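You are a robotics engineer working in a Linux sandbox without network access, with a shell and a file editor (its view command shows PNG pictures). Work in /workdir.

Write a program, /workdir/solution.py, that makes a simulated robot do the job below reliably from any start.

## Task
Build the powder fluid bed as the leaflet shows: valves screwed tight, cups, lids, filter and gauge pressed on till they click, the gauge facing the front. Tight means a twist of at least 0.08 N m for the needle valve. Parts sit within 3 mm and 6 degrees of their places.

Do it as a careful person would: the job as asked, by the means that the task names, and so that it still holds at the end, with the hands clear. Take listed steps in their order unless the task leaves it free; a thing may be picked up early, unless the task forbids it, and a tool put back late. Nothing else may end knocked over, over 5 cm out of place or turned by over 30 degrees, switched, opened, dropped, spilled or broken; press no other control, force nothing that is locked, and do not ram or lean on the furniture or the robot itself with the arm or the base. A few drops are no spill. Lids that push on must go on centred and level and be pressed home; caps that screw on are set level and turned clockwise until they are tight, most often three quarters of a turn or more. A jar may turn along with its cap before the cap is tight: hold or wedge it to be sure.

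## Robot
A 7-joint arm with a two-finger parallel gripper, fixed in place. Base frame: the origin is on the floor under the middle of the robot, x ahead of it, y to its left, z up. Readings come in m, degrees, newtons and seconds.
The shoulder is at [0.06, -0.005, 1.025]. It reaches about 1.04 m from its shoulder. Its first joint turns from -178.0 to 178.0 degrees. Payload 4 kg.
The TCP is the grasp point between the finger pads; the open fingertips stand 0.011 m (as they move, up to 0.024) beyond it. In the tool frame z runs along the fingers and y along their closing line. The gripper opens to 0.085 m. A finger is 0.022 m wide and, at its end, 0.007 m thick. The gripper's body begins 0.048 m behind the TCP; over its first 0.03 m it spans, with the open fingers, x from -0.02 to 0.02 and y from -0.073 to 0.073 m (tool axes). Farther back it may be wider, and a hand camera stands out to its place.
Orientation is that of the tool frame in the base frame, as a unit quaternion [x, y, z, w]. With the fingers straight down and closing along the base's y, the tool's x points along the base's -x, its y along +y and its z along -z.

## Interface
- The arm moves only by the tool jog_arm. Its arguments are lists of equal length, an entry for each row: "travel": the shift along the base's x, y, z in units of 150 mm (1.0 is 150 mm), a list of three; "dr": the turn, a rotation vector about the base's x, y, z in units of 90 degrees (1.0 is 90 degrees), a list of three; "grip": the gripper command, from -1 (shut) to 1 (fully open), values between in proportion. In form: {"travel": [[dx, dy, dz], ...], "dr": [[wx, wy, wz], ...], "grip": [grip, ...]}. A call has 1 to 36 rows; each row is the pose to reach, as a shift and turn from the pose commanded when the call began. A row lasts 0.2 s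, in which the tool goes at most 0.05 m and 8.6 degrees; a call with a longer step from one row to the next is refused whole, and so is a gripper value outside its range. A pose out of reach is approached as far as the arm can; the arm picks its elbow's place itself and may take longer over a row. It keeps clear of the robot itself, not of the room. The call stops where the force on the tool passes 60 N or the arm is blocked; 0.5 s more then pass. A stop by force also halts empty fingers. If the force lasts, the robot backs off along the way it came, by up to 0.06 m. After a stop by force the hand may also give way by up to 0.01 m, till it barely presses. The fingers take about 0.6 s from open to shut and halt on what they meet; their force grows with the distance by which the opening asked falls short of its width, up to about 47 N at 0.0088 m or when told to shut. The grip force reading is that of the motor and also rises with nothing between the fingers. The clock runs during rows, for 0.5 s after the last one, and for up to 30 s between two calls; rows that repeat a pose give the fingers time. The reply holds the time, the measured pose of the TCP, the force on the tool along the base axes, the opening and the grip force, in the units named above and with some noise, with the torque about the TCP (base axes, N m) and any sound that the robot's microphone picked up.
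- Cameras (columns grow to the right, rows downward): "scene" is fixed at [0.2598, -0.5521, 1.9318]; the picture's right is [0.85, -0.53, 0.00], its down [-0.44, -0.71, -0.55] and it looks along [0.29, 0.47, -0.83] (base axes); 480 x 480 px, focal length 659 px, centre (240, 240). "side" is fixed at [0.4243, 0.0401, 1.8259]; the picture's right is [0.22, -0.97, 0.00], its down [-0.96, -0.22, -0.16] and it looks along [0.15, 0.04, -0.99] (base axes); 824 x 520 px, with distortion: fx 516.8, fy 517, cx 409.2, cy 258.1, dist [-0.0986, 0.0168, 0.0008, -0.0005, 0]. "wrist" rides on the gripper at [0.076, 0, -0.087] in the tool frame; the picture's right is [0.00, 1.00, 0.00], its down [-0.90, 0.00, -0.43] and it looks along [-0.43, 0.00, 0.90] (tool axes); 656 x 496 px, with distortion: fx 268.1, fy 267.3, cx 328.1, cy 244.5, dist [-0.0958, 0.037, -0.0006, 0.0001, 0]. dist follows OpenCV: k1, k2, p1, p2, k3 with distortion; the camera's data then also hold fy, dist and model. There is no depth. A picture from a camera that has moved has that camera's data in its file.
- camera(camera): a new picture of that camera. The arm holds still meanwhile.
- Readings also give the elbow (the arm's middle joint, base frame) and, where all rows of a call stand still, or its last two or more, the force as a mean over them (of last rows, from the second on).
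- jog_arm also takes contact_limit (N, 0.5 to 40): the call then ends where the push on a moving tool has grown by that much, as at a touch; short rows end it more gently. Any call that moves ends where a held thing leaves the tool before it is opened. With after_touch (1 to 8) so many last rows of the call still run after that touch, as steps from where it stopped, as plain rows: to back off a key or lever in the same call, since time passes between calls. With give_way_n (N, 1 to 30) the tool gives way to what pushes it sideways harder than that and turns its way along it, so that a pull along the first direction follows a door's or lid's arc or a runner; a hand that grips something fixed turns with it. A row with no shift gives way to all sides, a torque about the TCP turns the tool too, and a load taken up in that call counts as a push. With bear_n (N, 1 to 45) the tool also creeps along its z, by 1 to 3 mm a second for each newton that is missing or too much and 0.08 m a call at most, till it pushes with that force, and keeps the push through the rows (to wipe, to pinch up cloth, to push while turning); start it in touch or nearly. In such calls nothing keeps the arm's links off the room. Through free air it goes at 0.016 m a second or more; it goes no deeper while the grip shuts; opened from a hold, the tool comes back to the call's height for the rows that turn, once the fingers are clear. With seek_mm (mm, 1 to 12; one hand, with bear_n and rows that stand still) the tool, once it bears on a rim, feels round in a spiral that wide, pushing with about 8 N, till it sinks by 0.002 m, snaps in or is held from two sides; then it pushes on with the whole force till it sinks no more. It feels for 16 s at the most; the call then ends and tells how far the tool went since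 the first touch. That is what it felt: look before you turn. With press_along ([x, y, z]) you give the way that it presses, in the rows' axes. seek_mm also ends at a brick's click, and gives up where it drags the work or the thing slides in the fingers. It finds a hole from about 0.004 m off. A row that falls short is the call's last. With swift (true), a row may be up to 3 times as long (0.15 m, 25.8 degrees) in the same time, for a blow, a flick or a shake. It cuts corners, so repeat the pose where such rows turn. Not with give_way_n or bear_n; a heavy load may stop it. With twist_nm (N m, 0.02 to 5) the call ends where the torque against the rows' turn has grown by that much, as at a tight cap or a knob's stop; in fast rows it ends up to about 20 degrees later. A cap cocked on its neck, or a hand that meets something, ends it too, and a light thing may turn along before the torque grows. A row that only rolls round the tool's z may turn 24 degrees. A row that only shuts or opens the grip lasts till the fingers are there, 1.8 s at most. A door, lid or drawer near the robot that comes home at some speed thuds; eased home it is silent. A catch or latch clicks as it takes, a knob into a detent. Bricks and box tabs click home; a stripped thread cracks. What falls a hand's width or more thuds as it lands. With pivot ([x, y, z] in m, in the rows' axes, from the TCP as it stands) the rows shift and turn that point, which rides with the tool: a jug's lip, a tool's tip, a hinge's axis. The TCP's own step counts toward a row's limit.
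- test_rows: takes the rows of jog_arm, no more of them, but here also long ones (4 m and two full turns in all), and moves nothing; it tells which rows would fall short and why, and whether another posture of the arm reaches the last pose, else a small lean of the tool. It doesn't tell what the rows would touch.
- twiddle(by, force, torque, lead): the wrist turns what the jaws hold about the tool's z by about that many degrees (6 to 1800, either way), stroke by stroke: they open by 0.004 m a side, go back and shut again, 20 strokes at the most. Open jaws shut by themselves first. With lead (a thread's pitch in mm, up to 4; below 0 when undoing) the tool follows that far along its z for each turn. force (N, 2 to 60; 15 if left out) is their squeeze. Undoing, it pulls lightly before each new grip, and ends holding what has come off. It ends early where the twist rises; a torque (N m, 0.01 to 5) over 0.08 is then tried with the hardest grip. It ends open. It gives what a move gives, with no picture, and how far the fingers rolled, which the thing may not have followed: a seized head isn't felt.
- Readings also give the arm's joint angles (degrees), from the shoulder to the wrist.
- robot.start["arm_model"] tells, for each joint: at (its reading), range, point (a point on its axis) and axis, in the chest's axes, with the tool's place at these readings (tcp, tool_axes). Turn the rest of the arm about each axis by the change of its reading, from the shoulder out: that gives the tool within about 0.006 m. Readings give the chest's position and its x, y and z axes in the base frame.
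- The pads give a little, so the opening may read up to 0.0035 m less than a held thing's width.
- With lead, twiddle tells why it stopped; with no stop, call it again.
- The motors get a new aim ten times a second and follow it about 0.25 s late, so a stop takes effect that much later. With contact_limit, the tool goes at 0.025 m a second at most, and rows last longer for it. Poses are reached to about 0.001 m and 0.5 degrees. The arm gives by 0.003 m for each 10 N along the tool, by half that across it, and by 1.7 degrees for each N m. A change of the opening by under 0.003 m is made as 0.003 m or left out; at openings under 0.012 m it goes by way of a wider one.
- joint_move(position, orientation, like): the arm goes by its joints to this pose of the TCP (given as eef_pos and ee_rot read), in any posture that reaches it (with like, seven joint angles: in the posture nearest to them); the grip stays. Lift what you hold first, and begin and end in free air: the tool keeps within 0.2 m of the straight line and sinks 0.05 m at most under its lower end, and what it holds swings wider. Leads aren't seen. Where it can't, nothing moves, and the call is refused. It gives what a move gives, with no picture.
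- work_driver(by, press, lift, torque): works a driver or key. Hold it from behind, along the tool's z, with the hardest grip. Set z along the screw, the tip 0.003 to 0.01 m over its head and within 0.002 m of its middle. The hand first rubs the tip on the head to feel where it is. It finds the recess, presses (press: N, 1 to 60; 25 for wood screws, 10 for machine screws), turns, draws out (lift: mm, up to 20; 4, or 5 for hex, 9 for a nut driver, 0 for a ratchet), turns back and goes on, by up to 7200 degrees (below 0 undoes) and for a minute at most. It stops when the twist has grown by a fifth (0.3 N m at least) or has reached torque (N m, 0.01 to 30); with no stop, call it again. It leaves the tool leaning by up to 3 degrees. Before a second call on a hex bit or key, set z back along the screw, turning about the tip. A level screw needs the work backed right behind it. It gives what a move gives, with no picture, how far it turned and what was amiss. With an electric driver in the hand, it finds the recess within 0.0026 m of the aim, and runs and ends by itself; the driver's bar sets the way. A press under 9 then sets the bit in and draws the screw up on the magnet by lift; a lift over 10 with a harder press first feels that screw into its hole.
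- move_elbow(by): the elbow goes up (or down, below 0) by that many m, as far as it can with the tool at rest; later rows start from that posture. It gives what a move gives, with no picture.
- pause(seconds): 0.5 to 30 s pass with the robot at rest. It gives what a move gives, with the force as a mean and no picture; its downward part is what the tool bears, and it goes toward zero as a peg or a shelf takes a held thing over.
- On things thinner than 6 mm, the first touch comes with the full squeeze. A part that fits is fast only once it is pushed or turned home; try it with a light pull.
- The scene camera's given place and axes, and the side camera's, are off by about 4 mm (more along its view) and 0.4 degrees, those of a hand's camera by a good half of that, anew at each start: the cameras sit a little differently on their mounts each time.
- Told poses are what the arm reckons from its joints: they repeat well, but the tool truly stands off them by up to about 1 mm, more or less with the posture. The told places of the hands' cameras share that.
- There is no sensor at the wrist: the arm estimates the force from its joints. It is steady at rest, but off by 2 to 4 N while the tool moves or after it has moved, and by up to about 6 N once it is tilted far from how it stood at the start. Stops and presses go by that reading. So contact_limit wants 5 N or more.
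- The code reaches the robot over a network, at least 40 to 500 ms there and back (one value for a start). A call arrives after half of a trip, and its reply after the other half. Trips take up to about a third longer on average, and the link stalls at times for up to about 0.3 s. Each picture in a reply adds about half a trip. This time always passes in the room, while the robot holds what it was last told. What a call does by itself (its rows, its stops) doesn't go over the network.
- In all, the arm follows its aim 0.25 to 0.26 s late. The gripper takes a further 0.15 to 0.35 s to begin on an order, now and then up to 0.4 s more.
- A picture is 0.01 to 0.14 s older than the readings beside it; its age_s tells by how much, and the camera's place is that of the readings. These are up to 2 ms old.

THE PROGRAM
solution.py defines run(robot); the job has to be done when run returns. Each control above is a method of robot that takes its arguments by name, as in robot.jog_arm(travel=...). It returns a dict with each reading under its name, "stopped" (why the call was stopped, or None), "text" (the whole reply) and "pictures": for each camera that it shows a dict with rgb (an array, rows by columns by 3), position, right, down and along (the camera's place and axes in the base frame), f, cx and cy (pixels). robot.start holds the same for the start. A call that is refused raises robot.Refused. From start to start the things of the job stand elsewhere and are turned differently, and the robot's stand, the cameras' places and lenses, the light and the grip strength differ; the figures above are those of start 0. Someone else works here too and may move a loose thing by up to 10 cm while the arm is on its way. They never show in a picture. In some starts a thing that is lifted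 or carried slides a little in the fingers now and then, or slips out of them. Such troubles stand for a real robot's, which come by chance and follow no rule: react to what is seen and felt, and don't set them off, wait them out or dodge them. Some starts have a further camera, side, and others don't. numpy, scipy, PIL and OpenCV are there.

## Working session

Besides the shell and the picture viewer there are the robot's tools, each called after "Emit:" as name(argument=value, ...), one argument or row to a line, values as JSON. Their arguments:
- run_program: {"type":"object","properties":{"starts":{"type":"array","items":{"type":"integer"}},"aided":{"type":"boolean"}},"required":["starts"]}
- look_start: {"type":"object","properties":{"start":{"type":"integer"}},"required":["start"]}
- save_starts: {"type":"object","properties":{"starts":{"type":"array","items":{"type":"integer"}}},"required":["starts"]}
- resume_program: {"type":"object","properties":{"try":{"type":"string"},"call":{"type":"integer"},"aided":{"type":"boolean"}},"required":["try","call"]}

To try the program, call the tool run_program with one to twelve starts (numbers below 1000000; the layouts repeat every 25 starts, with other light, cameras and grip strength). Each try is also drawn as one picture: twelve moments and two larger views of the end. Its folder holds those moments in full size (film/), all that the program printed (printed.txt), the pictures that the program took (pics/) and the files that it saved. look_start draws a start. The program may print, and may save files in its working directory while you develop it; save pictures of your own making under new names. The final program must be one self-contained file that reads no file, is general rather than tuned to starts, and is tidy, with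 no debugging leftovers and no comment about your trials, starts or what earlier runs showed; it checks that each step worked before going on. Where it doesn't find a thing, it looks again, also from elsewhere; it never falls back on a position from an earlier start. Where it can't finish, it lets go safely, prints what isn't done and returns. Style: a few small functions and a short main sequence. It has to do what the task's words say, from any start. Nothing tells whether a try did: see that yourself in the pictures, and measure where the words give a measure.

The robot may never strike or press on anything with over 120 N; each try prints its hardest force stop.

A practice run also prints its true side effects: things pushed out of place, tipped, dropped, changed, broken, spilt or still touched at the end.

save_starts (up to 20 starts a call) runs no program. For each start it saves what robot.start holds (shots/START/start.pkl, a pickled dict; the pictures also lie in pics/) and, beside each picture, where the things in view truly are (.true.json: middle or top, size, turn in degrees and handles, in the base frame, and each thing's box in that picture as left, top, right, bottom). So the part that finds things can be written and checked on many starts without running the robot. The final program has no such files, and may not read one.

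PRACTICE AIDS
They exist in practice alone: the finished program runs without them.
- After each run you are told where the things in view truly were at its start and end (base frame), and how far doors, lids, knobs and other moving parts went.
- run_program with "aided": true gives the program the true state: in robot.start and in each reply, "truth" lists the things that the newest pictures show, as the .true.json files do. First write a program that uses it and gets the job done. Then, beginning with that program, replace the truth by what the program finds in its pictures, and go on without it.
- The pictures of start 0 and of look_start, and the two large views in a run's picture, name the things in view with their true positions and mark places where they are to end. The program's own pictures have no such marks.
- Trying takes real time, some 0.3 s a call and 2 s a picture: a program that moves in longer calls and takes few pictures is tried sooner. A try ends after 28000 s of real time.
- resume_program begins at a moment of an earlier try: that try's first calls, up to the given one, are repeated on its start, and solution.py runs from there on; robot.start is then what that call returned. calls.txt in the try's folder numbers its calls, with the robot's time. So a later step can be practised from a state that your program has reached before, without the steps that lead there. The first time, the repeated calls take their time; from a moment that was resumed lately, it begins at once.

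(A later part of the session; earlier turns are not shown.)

```bash
cd /workdir; ls; ls runs | tail; wc -l src/*.py solution.py
```

```text
build.py
dev
pics
runs
shots
solution.py
src
start0
v
021_start82
021_start93
022_start78
022_start80
022_start83
022_start84
022_start85
022_start86
023_start112
023_start122
    60 src/a_head.py
   157 src/b_shapes.py
    91 src/c_models.py
   128 src/d_view.py
   160 src/e_match.py
   197 src/f_find.py
   127 src/g_arm.py
   237 src/h_scene.py
   233 src/i_plan.py
   278 src/j_act.py
    72 src/k_main.py
  1805 solution.py
  3545 total
```

```bash
cd /workdir; cat src/a_head.py src/b_shapes.py src/c_models.py
```

```text
"""Builds the powder fluid bed: valves, discs, cups, lids, then filter and gauge."""
import copy
import itertools
import re
from contextlib import suppress
from dataclasses import dataclass, replace
from functools import lru_cache

import cv2
import numpy as np
from scipy.spatial.transform import Rotation

MM = 0.001
X, Y, Z = np.eye(3)


# ---------------------------------------------------------------- poses (4 x 4 matrices)

def unit(v):
    return np.asarray(v, float) / np.maximum(np.linalg.norm(v, axis=-1, keepdims=True), 1e-12)


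def dist(a, b=0.0):
    return np.linalg.norm(np.asarray(a, float) - b, axis=-1)


def angle(a, b):
    return np.degrees(np.arccos(np.clip(np.sum(unit(a) * unit(b), axis=-1), -1, 1)))


def pose(position=(0, 0, 0), axes=np.eye(3)):
    result = np.eye(4)
    result[:3, :3], result[:3, 3] = axes, position
    return result


def spin(axis, degrees):
    return pose(axes=Rotation.from_rotvec(unit(axis) * degrees, degrees=True).as_matrix())


def inverse(frame):
    return pose(-frame[:3, :3].T @ frame[:3, 3], frame[:3, :3].T)


def apply(frame, points):
    return np.asarray(points, float) @ frame[:3, :3].T + frame[:3, 3]


def shifted(frame, by):
    return pose(by) @ frame


def rotation_between(start, end):
    return Rotation.from_matrix(end[:3, :3] @ start[:3, :3].T).as_rotvec(degrees=True)


def nudged(frame, step, about):
    """The frame shifted by step[:3] and turned by step[3:] (radians) about a point."""
    turned = pose(about + step[:3], Rotation.from_rotvec(step[3:]).as_matrix())
    return turned @ pose(-about) @ frame


# ---------------------------------------------------------------- shapes

class Round:
    """A solid of revolution. Its profile runs from the bottom round the outside to the top,
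    as (radius, height, colour) in mm; a colour is that of the band that ends at its point."""
    CELL, MARGIN = 0.25 * MM, 16 * MM

    def __init__(self, profile, frame=np.eye(4)):
        self.frame, self.back = frame, inverse(frame)
        self.corners = np.array([point[:2] for point in profile], float) * MM
        self.colours = [point[2] for point in profile[1:]]
        self.normals = unit(np.diff(self.corners, axis=0)[:, ::-1] * [1, -1])
        self.table = self._tabulate()

    def _tabulate(self):
        self.low = np.array([0, self.corners[:, 1].min() - self.MARGIN])
        high = self.corners.max(0) + self.MARGIN
        grid = np.stack(np.meshgrid(*(np.arange(a, b, self.CELL) for a, b in zip(self.low, high)),
                                    indexing="ij"), -1)
        gap, inside = np.inf, False
        for a, b in zip(self.corners, self.corners[1:]):
            share = np.clip((grid - a) @ (b - a) / dist(b, a) ** 2, 0, 1)
            gap = np.minimum(gap, dist(grid, a + share[..., None] * (b - a)))
            if a[1] != b[1]:
                crossing = a[0] + (grid[..., 1] - a[1]) * (b[0] - a[0]) / (b[1] - a[1])
                inside ^= ((a[1] > grid[..., 1]) != (b[1] > grid[..., 1])) & (grid[..., 0] < crossing)
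        return np.where(inside, -gap, gap)

    def moved(self, frame):
        twin = copy.copy(self)
        twin.frame, twin.back = frame @ self.frame, inverse(frame @ self.frame)
        return twin

    def distance(self, points):
        local = apply(self.back, points)
        cell = np.stack([np.hypot(local[..., 0], local[..., 1]), local[..., 2] - self.low[1]]) / self.CELL
        row, column = (np.clip(c + 0.5, 0, n - 1).astype(int) for c, n in zip(cell, self.table.shape))
        beyond = np.maximum(np.hypot(cell[0] - row, cell[1] - column) - 1, 0) * self.CELL
        return self.table[row, column] + beyond

    def _at(self, radius, height, turn):
        """Vectors with these radial and axial parts at these angles, in the shape's axes."""
        parts = np.broadcast_arrays(radius * np.cos(turn), radius * np.sin(turn), height)
        return np.stack(parts, -1) @ self.frame[:3, :3].T

    def skin(self, spacing):
        """Yields points, normals and colour for each band."""
        for a, b, normal, colour in zip(self.corners, self.corners[1:], self.normals, self.colours):
            rings = max(1, round(dist(a, b) / spacing))
            for k in range(rings):
                spot = a + (b - a) * (k + 0.5) / rings
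                count = max(3, round(2 * np.pi * spot[0] * dist(a, b) / rings / spacing ** 2))
                turn = np.arange(count) * 2 * np.pi / count + k
                yield self._at(*spot, turn) + self.frame[:3, 3], self._at(*normal, turn), colour

    def outline(self, eye, spacing):
        """Yields the edges that face the eye: points, tangents, and for either side of them
        a direction into the surface and its colour (None where the surface turns away)."""
        local = apply(self.back, eye)
        origin = self.frame[:3, 3]
        for k, (corner, normal, colour) in enumerate(zip(self.corners, self.normals, self.colours)):
            along = self.corners[k + 1] - corner
            if corner[0] > 0 and k > 0:
                count = max(8, round(2 * np.pi * corner[0] / spacing))
                turn = np.arange(count) * 2 * np.pi / count
                points = self._at(*corner, turn) + origin
                before, after = (np.sum(self._at(*n, turn) * unit(eye - points), -1) > 0.03
                                 for n in (self.normals[k - 1], normal))
                convex = self.normals[k - 1] @ along < 0
                crease = self.colours[k - 1] != colour or self.normals[k - 1] @ normal < 0.6
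                rows = ((before & after & crease, along, colour, self.colours[k - 1]),
                        (after & ~before & convex, along, colour, None),
                        (before & ~after & convex, self.corners[k - 1] - corner, self.colours[k - 1], None))
                for chosen, inward, inner, outer in rows:
                    if chosen.any():
                        at = turn[chosen]
                        yield points[chosen], self._at(1, 0, at + np.pi / 2), self._at(*unit(inward), at), inner, outer
            if normal[0] > 0.1:
                cosine = (normal @ corner - normal[1] * local[2]) / (normal[0] * np.hypot(*local[:2]) + 1e-9)
                count = round(dist(along) / spacing)
                if abs(cosine) < 1 and count:
                    spots = corner + along * ((np.arange(count) + 0.5) / count)[:, None]
                    for side in (-1, 1):
                        turn = np.full(count, np.arctan2(local[1], local[0]) + side * np.arccos(cosine))
                        yield (self._at(*spots.T, turn) + origin, self._at(*unit(along), turn),
                               self._at(-1, 0, turn), colour, None)


class Block:
    """An upright box between two corners, given in mm. Its colour is that of its top."""

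    def __init__(self, low, high, colour=None):
        self.low, self.high, self.colour = np.array(low) * MM, np.array(high) * MM, colour

    def distance(self, points):
        over = np.maximum(self.low - points, points - self.high)
        return dist(np.maximum(over, 0)) + np.minimum(over.max(-1), 0)

    def entry(self, eye, rays):
        """How far each ray goes until it enters the box."""
        ends = (np.array([self.low, self.high])[:, None] - eye) / (rays + 1e-12)
        near, far = ends.min(0).max(-1), ends.max(0).min(-1)
        return np.where((0 < near) & (near < far), near, np.inf)

    def skin(self, spacing):
        ticks = [np.linspace(a, b, 2 + int((b - a) / spacing)) for a, b in zip(self.low, self.high)]
        grid = np.stack(np.meshgrid(*ticks), -1).reshape(-1, 3)
        for axis, (end, sign) in itertools.product(range(3), ((self.low, -1), (self.high, 1))):
            points = grid[np.isclose(grid[:, axis], end[axis])]
            yield points, np.tile(sign * np.eye(3)[axis], (len(points), 1)), self.colour

    def outline(self, eye, spacing):
        for axis, (end, sign) in itertools.product(range(2), ((self.low, 1), (self.high, -1))):
            ticks = np.arange(self.low[1 - axis] + spacing, self.high[1 - axis], 3 * spacing)
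            points = np.tile(self.high, (len(ticks), 1))
            points[:, axis], points[:, 1 - axis] = end[axis], ticks
            tangent, inward = (np.tile(v, (len(ticks), 1)) for v in (np.eye(3)[1 - axis], sign * np.eye(3)[axis]))
            if self.colour and len(ticks):
                yield points, tangent, inward, self.colour, None


class Shape:
    """A rigid thing made of solids, in a frame of its own."""

    def __init__(self, *solids, spacing=2.5 * MM):
        self.solids, self.spacing = solids, spacing
        bands = [band for solid in solids for band in solid.skin(spacing)]
        points, normals = (np.vstack([band[k] for band in bands]) for k in range(2))
        colours = np.concatenate([[band[2]] * len(band[0]) for band in bands])
        bare = self.distance(points + MM * normals) > 0.3 * MM
        self.points, self.normals, self.colours = points[bare], normals[bare], colours[bare]
        self.middle = (self.points.min(0) + self.points.max(0)) / 2
        self.radius = dist(self.points, self.middle).max() + MM

    def distance(self, points):
        return np.min([solid.distance(points) for solid in self.solids], axis=0)

    def hides(self, points, eye, margin=-0.3 * MM):
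        """Which of the points this shape hides from the eye (both in the shape's frame)."""
        rays, hidden = unit(eye - points), np.zeros(len(points), bool)
        depth, alive = np.full(len(points), 0.8 * MM), np.arange(len(points))
        while len(alive):
            gap = self.distance(points[alive] + depth[alive, None] * rays[alive])
            hidden[alive] = gap < margin
            depth[alive] += np.maximum(gap, 1.2 * MM)
            limit = np.minimum(dist(points[alive], self.middle) + self.radius, dist(points[alive], eye) - 25 * MM)
            alive = alive[~hidden[alive] & (depth[alive] < limit)]
        return hidden

    def outline(self, eye):
        edges = [edge for solid in self.solids for edge in solid.outline(eye, self.spacing)]
        arrays = [np.vstack([edge[k] for edge in edges]) for k in range(3)]
        arrays += [np.concatenate([[edge[k]] * len(edge[0]) for edge in edges]) for k in (3, 4)]
        seen = ~self.hides(arrays[0], eye)
        return [array[seen] for array in arrays]


# ---------------------------------------------------------------- the kit and the hand, in mm

HUES = ("purple", "orange", "green")
SOCKETS = {hue: (x, 30) for hue, x in zip(HUES, (-55, 30, 115))}
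VALVE_PORTS = [(x, -40) for x, _ in SOCKETS.values()]
PORTS = {"filter": (-128, -35), "gauge": (-128, 35)}
RACK_HOLES = [(-45, 80), (45, 80), (-60, -68), (0, -68), (60, -68)]
PEDESTALS = [(-66, -68), (0, -68), (66, -68)]
BOARD_TOP, RACK_TOP, PEDESTAL_TOP, PORT_TOP, STEM = 12, 27, 18, 38, 12


def at(spot, height=0):
    return pose(np.array([*spot, height]) * MM)


def up(height):
    return at((0, 0), height)


def turned(colour, *corners):
    return [(radius, height, colour) for radius, height in corners]


def cup_shape(hue):
    return Shape(Round(turned("white", (21.5, 0), (25.5, 0), (25.5, 26), (24.6, 29.4)) + turned(hue, (24.6, 63.3))
                       + turned("white", (24.6, 72), (20.7, 72))
                       + turned("hollow", (20.7, 27), (15.5, 25), (15.5, 22), (21.5, 22), (21.5, 0))))


def base_shape():
    sockets = [Round(turned(hue, (0, 24), (27, 24), (27, 34), (20.6, 34))
                     + turned("grey", (20.6, 50), (18.2, 50), (18.2, 46), (3.9, 46))
                     + turned("black", (0, 46)), at(spot)) for hue, spot in SOCKETS.items()]
    ports = [Round(turned("brass", (0, 24), (9, 24), (9, 38), (4.9, 38), (4.2, 36.7))
                   + turned("hollow", (4.2, 25), (0, 25)), at(spot)) for spot in VALVE_PORTS + list(PORTS.values())]
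    return Shape(Block((-160, -70, 0), (160, 70, 24)), *sockets, *ports, spacing=3.5 * MM)


def rack_hole(spot):
    return Round(turned("wood", (0, 20), (6, 20), (6, RACK_TOP + 0.4), (4.2, RACK_TOP + 0.4))
                 + turned("hollow", (0, RACK_TOP + 0.4)), at(spot))


def board_shape(*solids):
    return Shape(Block((-100, -110, 0), (100, 110, BOARD_TOP), "wood"),
                 Block((-45, -106, 0), (45, -92, BOARD_TOP + 0.5), "paper"), *solids, spacing=4 * MM)


SHAPES = {
    "valve": Shape(Round(turned("brass", (0, 0), (1.6, 0), (3.4, 2.5), (3.4, 12), (7, 12), (7, 20))
                         + turned("black", (12.6, 20), (12.6, 33), (11.8, 34), (0, 34))), spacing=1.5 * MM),
    "disc": Shape(Round(turned("cream", (0, 0), (16.6, 0), (16.6, 9.8), (0, 9.8))), spacing=2 * MM),
    "filter": Shape(Round(turned("brass", (0, 0), (2.7, 0), (3.6, 1.2), (3.6, 12), (6.8, 12), (6.8, 18))
                          + turned("blue", (12, 18), (13.75, 20.3), (13.75, 52.8), (12, 55), (3.2, 55))
                          + turned("brass", (3.2, 60), (2.2, 67), (0, 67))), spacing=2 * MM),
    "gauge": Shape(Round(turned("brass", (0, 0), (2.6, 0), (3.4, 1.2), (3.4, 12), (6.6, 12), (6.6, 17.5),
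                                (4.8, 17.5), (4.8, 27), (0, 27))),
                   Round(turned("black", (0, -10), (19.7, -10), (19.7, 10), (18.1, 10)) + turned("dial", (0, 10)),
                         up(45) @ spin(X, 90)), spacing=2 * MM),
    **{f"{hue} cup": cup_shape(hue) for hue in HUES},
    **{f"{hue} lid": Shape(Round(turned(hue, (0, 0), (19.5, 0), (19.5, 6), (25.75, 6), (25.75, 11.6),
                                        (8.6, 11.6), (8.6, 26.2), (0, 26.2)))) for hue in HUES},
    "base": base_shape(),
    "rack board": board_shape(*(Block((-85, y - 11, 0), (85, y + 11, RACK_TOP), "wood") for y in (-68, 80)),
                              *map(rack_hole, RACK_HOLES)),
    "cup board": board_shape(*(Round(turned("wood", (0, 0), (12, 0), (12, PEDESTAL_TOP), (0, PEDESTAL_TOP)), at(spot))
                               for spot in PEDESTALS)),
    "leaflet": Shape(Block((-210, 0, -3), (210, 292, 0), "paper"), spacing=10 * MM),
}


def fingertip(opening):
    """How far the fingertips stand beyond the TCP."""
    return np.sqrt(0.0575 ** 2 - (opening / 2 - 0.0055) ** 2) - 0.0330


@lru_cache(maxsize=None)
def hand_shape(opening_mm):
    half, tip = opening_mm / 2, fingertip(opening_mm * MM) / MM
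    finger = [((-11, half, tip - 37.5), (11, half + 7.3, tip)),
              ((-8, half + 4, tip - 40), (8, half + 11, tip - 10)),
              ((-8, half + 4, tip - 44), (8, half + 15, tip - 26)),
              ((-18, half + 2, tip - 60), (18, half + 16, tip - 38)),
              ((-14, half + 2, tip - 60), (14, half + 32, tip - 44))]
    mirrored = [((a, -e, c), (d, -b, f)) for (a, b, c), (d, e, f) in finger]
    body = [((-20, -73, -100), (20, 73, -49)), ((-37, -38, -145), (37, 38, -72)),
            ((-62, -20, -135), (-30, 20, -88)), ((60, -18, -122), (106, 18, -76)),
            ((30, -50, -178), (88, 50, -140)), ((-46, -46, -330), (46, 46, -145))]
    return Shape(*(Block(*corners) for corners in finger + mirrored + body), spacing=6 * MM)
```

```bash
cd /workdir; cat src/d_view.py src/e_match.py
```

```text
# ---------------------------------------------------------------- pictures

TABLE = 0.74
ANY_HUE = (-9, 369)
COLOURS = {  # ranges of hue, saturation and brightness, with the grey of the table as 1
    "purple": ((245, 295), (0.28, 9), (0.3, 9)),
    "orange": ((8, 28), (0.48, 9), (0.5, 9)),
    "green": ((65, 115), (0.35, 9), (0.25, 9)),
    "blue": ((205, 235), (0.33, 9), (0.3, 9)),
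    "brass": ((32, 52), (0.48, 9), (0.3, 9)),
    "wood": ((28, 41), (0.33, 0.55), (0.6, 2.2)),
    "cream": ((36, 56), (0.22, 0.335), (1.1, 9)),
    "white": ((10, 70), (0.035, 0.21), (0.6, 9)),
    "paper": ((10, 70), (0.045, 0.2), (1.0, 9)),
    "dial": (ANY_HUE, (-9, 0.24), (0.9, 9)),
    "glare": (ANY_HUE, (-9, 0.07), (1.4, 9)),
    "black": (ANY_HUE, (-9, 0.3), (-9, 0.7)),
    "grey": (ANY_HUE, (-9, 0.12), (0.55, 1.5)),
}
SOFTNESS = (4, 0.04, 0.15)
GLOSS = 0.38  # black plastic that mirrors the light looks grey
CLIPPED, OVERSHOOTS = 246, ((1, 1, 1), (1.1, 1.06, 1), (1.2, 1.12, 1), (1.3, 1.22, 1))  # what a blown channel hides


def colour_layers(picture):
    """How much each pixel has each of the colours, from 0 to 255."""
    hue, saturation, brightness = cv2.split(cv2.cvtColor(picture, cv2.COLOR_RGB2HSV))
    channels, layers = (hue, saturation * np.minimum(brightness / 0.6, 1), brightness), {}
    for colour, ranges in COLOURS.items():
        share = 255
        for channel, (low, high), soft in zip(channels, ranges, SOFTNESS):
            share = share * np.clip(0.5 + np.minimum(channel - low, high - channel) / soft, 0, 1)
        layers[colour] = share.astype(np.uint8)
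    layers["black"] = np.maximum(layers["black"], (GLOSS * layers["grey"]).astype(np.uint8))
    return layers


class View:
    """A picture of the hand camera. The mount is the measured correction of its told place."""

    def __init__(self, picture, tool, opening, mount, cast=None):
        self.told = pose(picture["position"], np.column_stack([picture[k] for k in ("right", "down", "along")]))
        self.lens = np.array([[picture["f"], 0, picture["cx"]], [0, picture.get("fy", picture["f"]), picture["cy"]],
                              [0, 0, 1]])
        self.distortion = np.array(picture.get("dist", np.zeros(5)), float)
        self.rgb, self.tool = picture["rgb"], tool
        self.size = np.array(self.rgb.shape[1::-1])
        self.remount(mount)
        self.hand_depth = self._hand_depth(opening)
        self.balance(cast)

    @property
    def grid(self):
        return np.stack(np.meshgrid(*(np.arange(1.5, n, 4) for n in self.size)), -1)

    @property
    def free(self):
        return np.isinf(self.hand_depth)

    def remount(self, mount):
        self.frame = self.told @ mount
        self.eye = self.frame[:3, 3]

    def _hand_depth(self, opening):
        rays, eye = self.rays(self.grid) @ self.tool[:3, :3], apply(inverse(self.tool), self.eye)
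        depth = np.min([block.entry(eye, rays) for block in hand_shape(round(opening / MM)).solids], axis=0)
        depth = cv2.erode(np.minimum(depth, 9).astype(np.float32).reshape(self.grid.shape[:2]), np.ones((3, 3)))
        return cv2.resize(np.where(depth < 9, depth, np.inf), tuple(self.size), interpolation=cv2.INTER_NEAREST)

    def cover(self, points):
        """Counts what these points span as a part of the hand."""
        cv2.fillConvexPoly(self.hand_depth, cv2.convexHull(self.project(points).round().astype(np.int32)), 0)
        self.hand_depth = cv2.erode(self.hand_depth, np.ones((7, 7)))

    def balance(self, cast):
        """Evens out colour cast and brightness, so that the table is a neutral 1."""
        smooth = cv2.GaussianBlur(self.rgb.astype(np.float32), (0, 0), 0.7)
        grid = self.grid.reshape(-1, 2).astype(int)
        free = self.free[grid[:, 1], grid[:, 0]]
        middle = free & np.all(np.abs(self.on_level(grid, TABLE)[:, :2] - [0.67, 0]) < [0.2, 0.55], -1)
        pixels = smooth[tuple(grid[middle if middle.sum() > 1000 else free].T[::-1])]
        self.cast = np.ones(3) if cast is None else cast
        for limit in (0.25, 0.1) if cast is None else (0.1,):
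            even = pixels / self.cast
            saturation = 1 - even.min(1) / (even.max(1) + 1e-6)
            plain = (saturation <= max(limit, np.percentile(saturation, 5))) & (even.max(1) > 0.4 * np.median(even))
            grey = np.median(pixels[plain], axis=0)
            self.cast = grey / grey.mean() if cast is None else cast
        self.even = (smooth / (self.cast * grey.mean())).astype(np.float32)
        readings = [colour_layers(self.even * np.where(smooth > CLIPPED, gain, 1).astype(np.float32))
                    for gain in OVERSHOOTS]
        self.layers = {colour: np.max([layers[colour] for layers in readings], axis=0) for colour in COLOURS}

    def project(self, points, frame=None):
        local = apply(inverse(self.frame if frame is None else frame), points)
        flat = np.clip(local[..., :2] / np.maximum(local[..., 2:], 1e-4), -1.7, 1.7)
        k1, k2, p1, p2, k3 = self.distortion
        square = np.sum(flat ** 2, -1, keepdims=True)
        bent = flat * (1 + square * (k1 + square * (k2 + square * k3)) + 2 * (flat @ [p2, p1])[..., None])
        return (bent + square * [p2, p1]) * np.diag(self.lens)[:2] + self.lens[:2, 2]

    def rays(self, pixels):
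        flat = cv2.undistortPoints(np.reshape(pixels, (-1, 1, 2)).astype(float), self.lens, self.distortion)[:, 0]
        return unit(np.column_stack([flat, np.ones(len(flat))])) @ self.frame[:3, :3].T

    def on_level(self, pixels, height):
        rays = self.rays(pixels)
        return self.eye + rays * (height - self.eye[2]) / np.minimum(rays[:, 2:], -1e-3)

    def sees(self, points, others=()):
        pixels = self.project(points)
        seen = np.all((pixels > 4) & (pixels < self.size - 5), -1) & ((points - self.eye) @ self.frame[:3, 2] > 0)
        column, row = np.clip(pixels, 0, self.size - 1).astype(int).T
        seen &= dist(points, self.eye) < self.hand_depth[row, column]
        for thing in others:
            if seen.any():
                rays, offset = unit(points - self.eye), thing.middle - self.eye
                near = np.flatnonzero(seen & (dist(np.cross(rays, offset)) < thing.shape.radius))
                back = inverse(thing.frame)
                seen[near] = ~thing.shape.hides(apply(back, points[near]), apply(back, self.eye))
        return seen


def sample(image, pixels):
    flat = np.asarray(pixels, np.float32).reshape(len(pixels), -1, 2)
    return cv2.remap(image, flat, None, cv2.INTER_LINEAR).reshape(*pixels.shape[:-1], *image.shape[2:])


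# ---------------------------------------------------------------- fitting shapes to pictures

FINE, WIDE, WIDEST = (3.5, 2.5, 1.5, 1.5), (7, 5, 3.5, 2.5, 1.5), (14, 10, 7, 5, 3.5, 2.5, 1.5, 1.5)


@dataclass(eq=False)
class Thing:
    """A thing on the table. It has no frame while it is not found; its views show it where it is now."""
    name: str
    frame: np.ndarray = None
    shape: Shape = None
    views: tuple = ()
    last_frame: np.ndarray = None
    clicked: bool = False

    def __post_init__(self):
        self.shape = self.shape or SHAPES[self.name]

    def at(self, frame):
        return replace(self, frame=frame)

    @property
    def small(self):
        return self.shape.radius < 0.1

    @property
    def kind(self):
        return self.name.split()[-1]

    @property
    def middle(self):
        return apply(self.frame, self.shape.middle)

    @property
    def skin(self):
        return apply(self.frame, self.shape.points)

    def distance(self, points):
        return self.shape.distance(apply(inverse(self.frame), points))


def share_of(view, colours, pixels):
    """For each row of pixels, how much they have the colour of that row."""
    result = np.full(pixels.shape[:-1], 0.5)
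    for colour in set(colours) & set(COLOURS):
        result[colours == colour] = sample(view.layers[colour], pixels[colours == colour]) / 255
    return result


def visible_outline(view, thing, others):
    outline = thing.shape.outline(apply(inverse(thing.frame), view.eye))
    seen = view.sees(apply(thing.frame, outline[0]), others)
    return [part[seen] for part in outline]


def match_edges(view, frame, outline, reach):
    """For each point of an outline: the nearest fitting edge, its normal and its strength."""
    points, tangents, inward, inner, outer = outline
    pixels = view.project(apply(frame, points))
    along, into = (view.project(apply(frame, points + 0.1 * MM * way)) - pixels for way in (tangents, inward))
    normals = unit(along)[:, ::-1] * [1, -1]
    normals *= np.where(np.sum(normals * into, -1, keepdims=True) < 0, -1, 1)
    steps = np.arange(-reach - 2, reach + 2.1, 0.5)
    spots = pixels[:, None] + steps[:, None] * normals[:, None]
    profile, share = sample(view.even, spots), share_of(view, inner, spots)
    slope = dist(profile[:, 4:], profile[:, :-4])
    before, here, after, steps = slope[:, 1:-3], slope[:, 2:-2], slope[:, 3:-1], steps[4:-4]
    merit = ((here >= before) & (here > after)) * np.sqrt(np.minimum(here, 0.6)) * np.exp(-(steps / reach) ** 2)
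    merit *= (0.4 + share[:, 8:]) * (1 - 0.6 * share[:, :-8] * (inner != outer)[:, None])
    best = np.arange(len(points)), merit.argmax(1)
    offset = steps[best[1]] + 0.25 * (before - after)[best] / np.minimum((before - 2 * here + after)[best], -1e-6)
    strength = (merit[best] > 0) * np.clip((here[best] - 0.04) / 0.1, 0, 1)
    return pixels + np.clip(offset, -reach, reach)[:, None] * normals, normals, strength


def edge_equations(view, frame, points, match, about, tolerance):
    """Weighted linear equations for a shift and a turn of the frame about a point."""
    targets, normals, strength = match
    points = apply(frame, points)
    pixels = view.project(points)
    errors = np.sum((targets - pixels) * normals, -1)
    slopes = np.sum((view.project(points[:, None] + 1e-5 * np.eye(3)) - pixels[:, None]) * normals[:, None], -1) / 1e-5
    weights = np.sqrt(strength * min(1, 60 / len(points))) / (1 + (errors / tolerance) ** 2) / (0.3 + 0.2 * tolerance)
    return weights[:, None] * np.hstack([slopes, np.cross(points - about, slopes)]), weights * errors


def play(shift_mm, turn_degrees, axes=np.eye(3)):
    """How far a pose may plausibly be off, along and about three axes."""
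    sizes = np.r_[np.ones(3) * shift_mm * MM, np.ones(3) * np.radians(turn_degrees)]
    return np.kron(np.eye(2), axes) * sizes


def fit(thing, views, others, freedom, reaches=WIDE):
    """Moves the thing, within its freedom, until its outline lies on the edges in the pictures."""
    start, centre, state = thing.frame, thing.middle, np.zeros(6)
    for number, reach in enumerate(reaches):
        if number % 2 == 0:
            outlines = [(view, visible_outline(view, thing, others)) for view in views]
        matches = [(view, outline[0], match_edges(view, thing.frame, outline, reach))
                   for view, outline in outlines if len(outline[0]) > 5]
        for _ in range(3 if matches else 0):
            rows, errors = map(np.concatenate, zip(*(
                edge_equations(view, thing.frame, points, match, thing.middle, 0.6 * reach)
                for view, points, match in matches)))
            rows = rows @ freedom
            state += np.linalg.solve(rows.T @ rows + np.eye(6), rows.T @ errors - state)
            thing.frame = nudged(start, freedom @ state, centre)


def calibrated_mount(base, views):
    """Fits the base and the camera's place on the hand together, from views that differ in roll."""
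    start, state = base.frame, np.zeros(12)
    sizes = np.r_[np.diag(play((20, 20, 0.01), (0.01, 0.01, 5))), np.diag(play((2, 2, 3), 0.4))]
    for reach in (9, 7) + WIDE + FINE[2:]:
        outlines = [visible_outline(view, base, ()) for view in views]
        matches = [(view, outline[0], match_edges(view, base.frame, outline, reach))
                   for view, outline in zip(views, outlines) if len(outline[0]) > 5]
        for _ in range(3):
            normal, push = np.eye(12), -state
            for view, points, match in matches:
                rows, errors = edge_equations(view, base.frame, points, match, base.frame[:3, 3], 0.6 * reach)
                own, _ = edge_equations(view, base.frame, points, match, view.eye, 0.6 * reach)
                rows = np.hstack([rows, -own @ np.kron(np.eye(2), view.frame[:3, :3])]) * sizes * 2
                normal, push = normal + rows.T @ rows, push + rows.T @ errors * 2
            state = state + np.linalg.solve(normal, push)
            base.frame = nudged(start, (state * sizes)[:6], start[:3, 3])
            mount = nudged(np.eye(4), (state * sizes)[6:], np.zeros(3))
            for view in views:
                view.remount(mount)
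    return mount


def painted(view, thing, most=250, palette=tuple(COLOURS)):
    """What a picture would show of a thing: points, their colours and the pixels that each stands for."""
    points, colours, normals = thing.skin, thing.shape.colours, thing.shape.normals @ thing.frame[:3, :3].T
    depth = dist(points, view.eye)
    order = np.argsort(depth)
    order = order[np.sum(normals * (view.eye - points), -1)[order] > 0]
    cell = 1.3 * thing.shape.spacing * view.lens[0, 0] / max((thing.middle - view.eye) @ view.frame[:3, 2], 0.05)
    front = order[np.unique(view.project(points[order]) // cell @ [1, 4096], return_index=True)[1]]
    front = front[np.isin(colours[front], palette)]
    stride = 1 + len(front) // most
    return points[front[::stride]], colours[front[::stride]], stride * cell ** 2


def agreement(thing, views, others):
    """The shares of its outline and of its colours that the pictures confirm, and of it that is in sight."""
    edges, colours, sight = [np.zeros(0)], [np.zeros(0)], 0
    for view in views:
        points, names, _ = painted(view, thing)
        seen = view.sees(points, others)
        outline = visible_outline(view, thing, others)
        if seen.sum() > 5 and len(outline[0]) > 5:
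            targets, _, strength = match_edges(view, thing.frame, outline, 2.5)
            edges.append(strength * (dist(targets, view.project(apply(thing.frame, outline[0]))) < 1.3))
            colours.append(share_of(view, names[seen], view.project(points[seen])[:, None])[:, 0])
            sight = max(sight, seen.mean())
    return (np.concatenate(edges).mean(), np.concatenate(colours).mean(), sight) if sight else (0, 0, 0)
```

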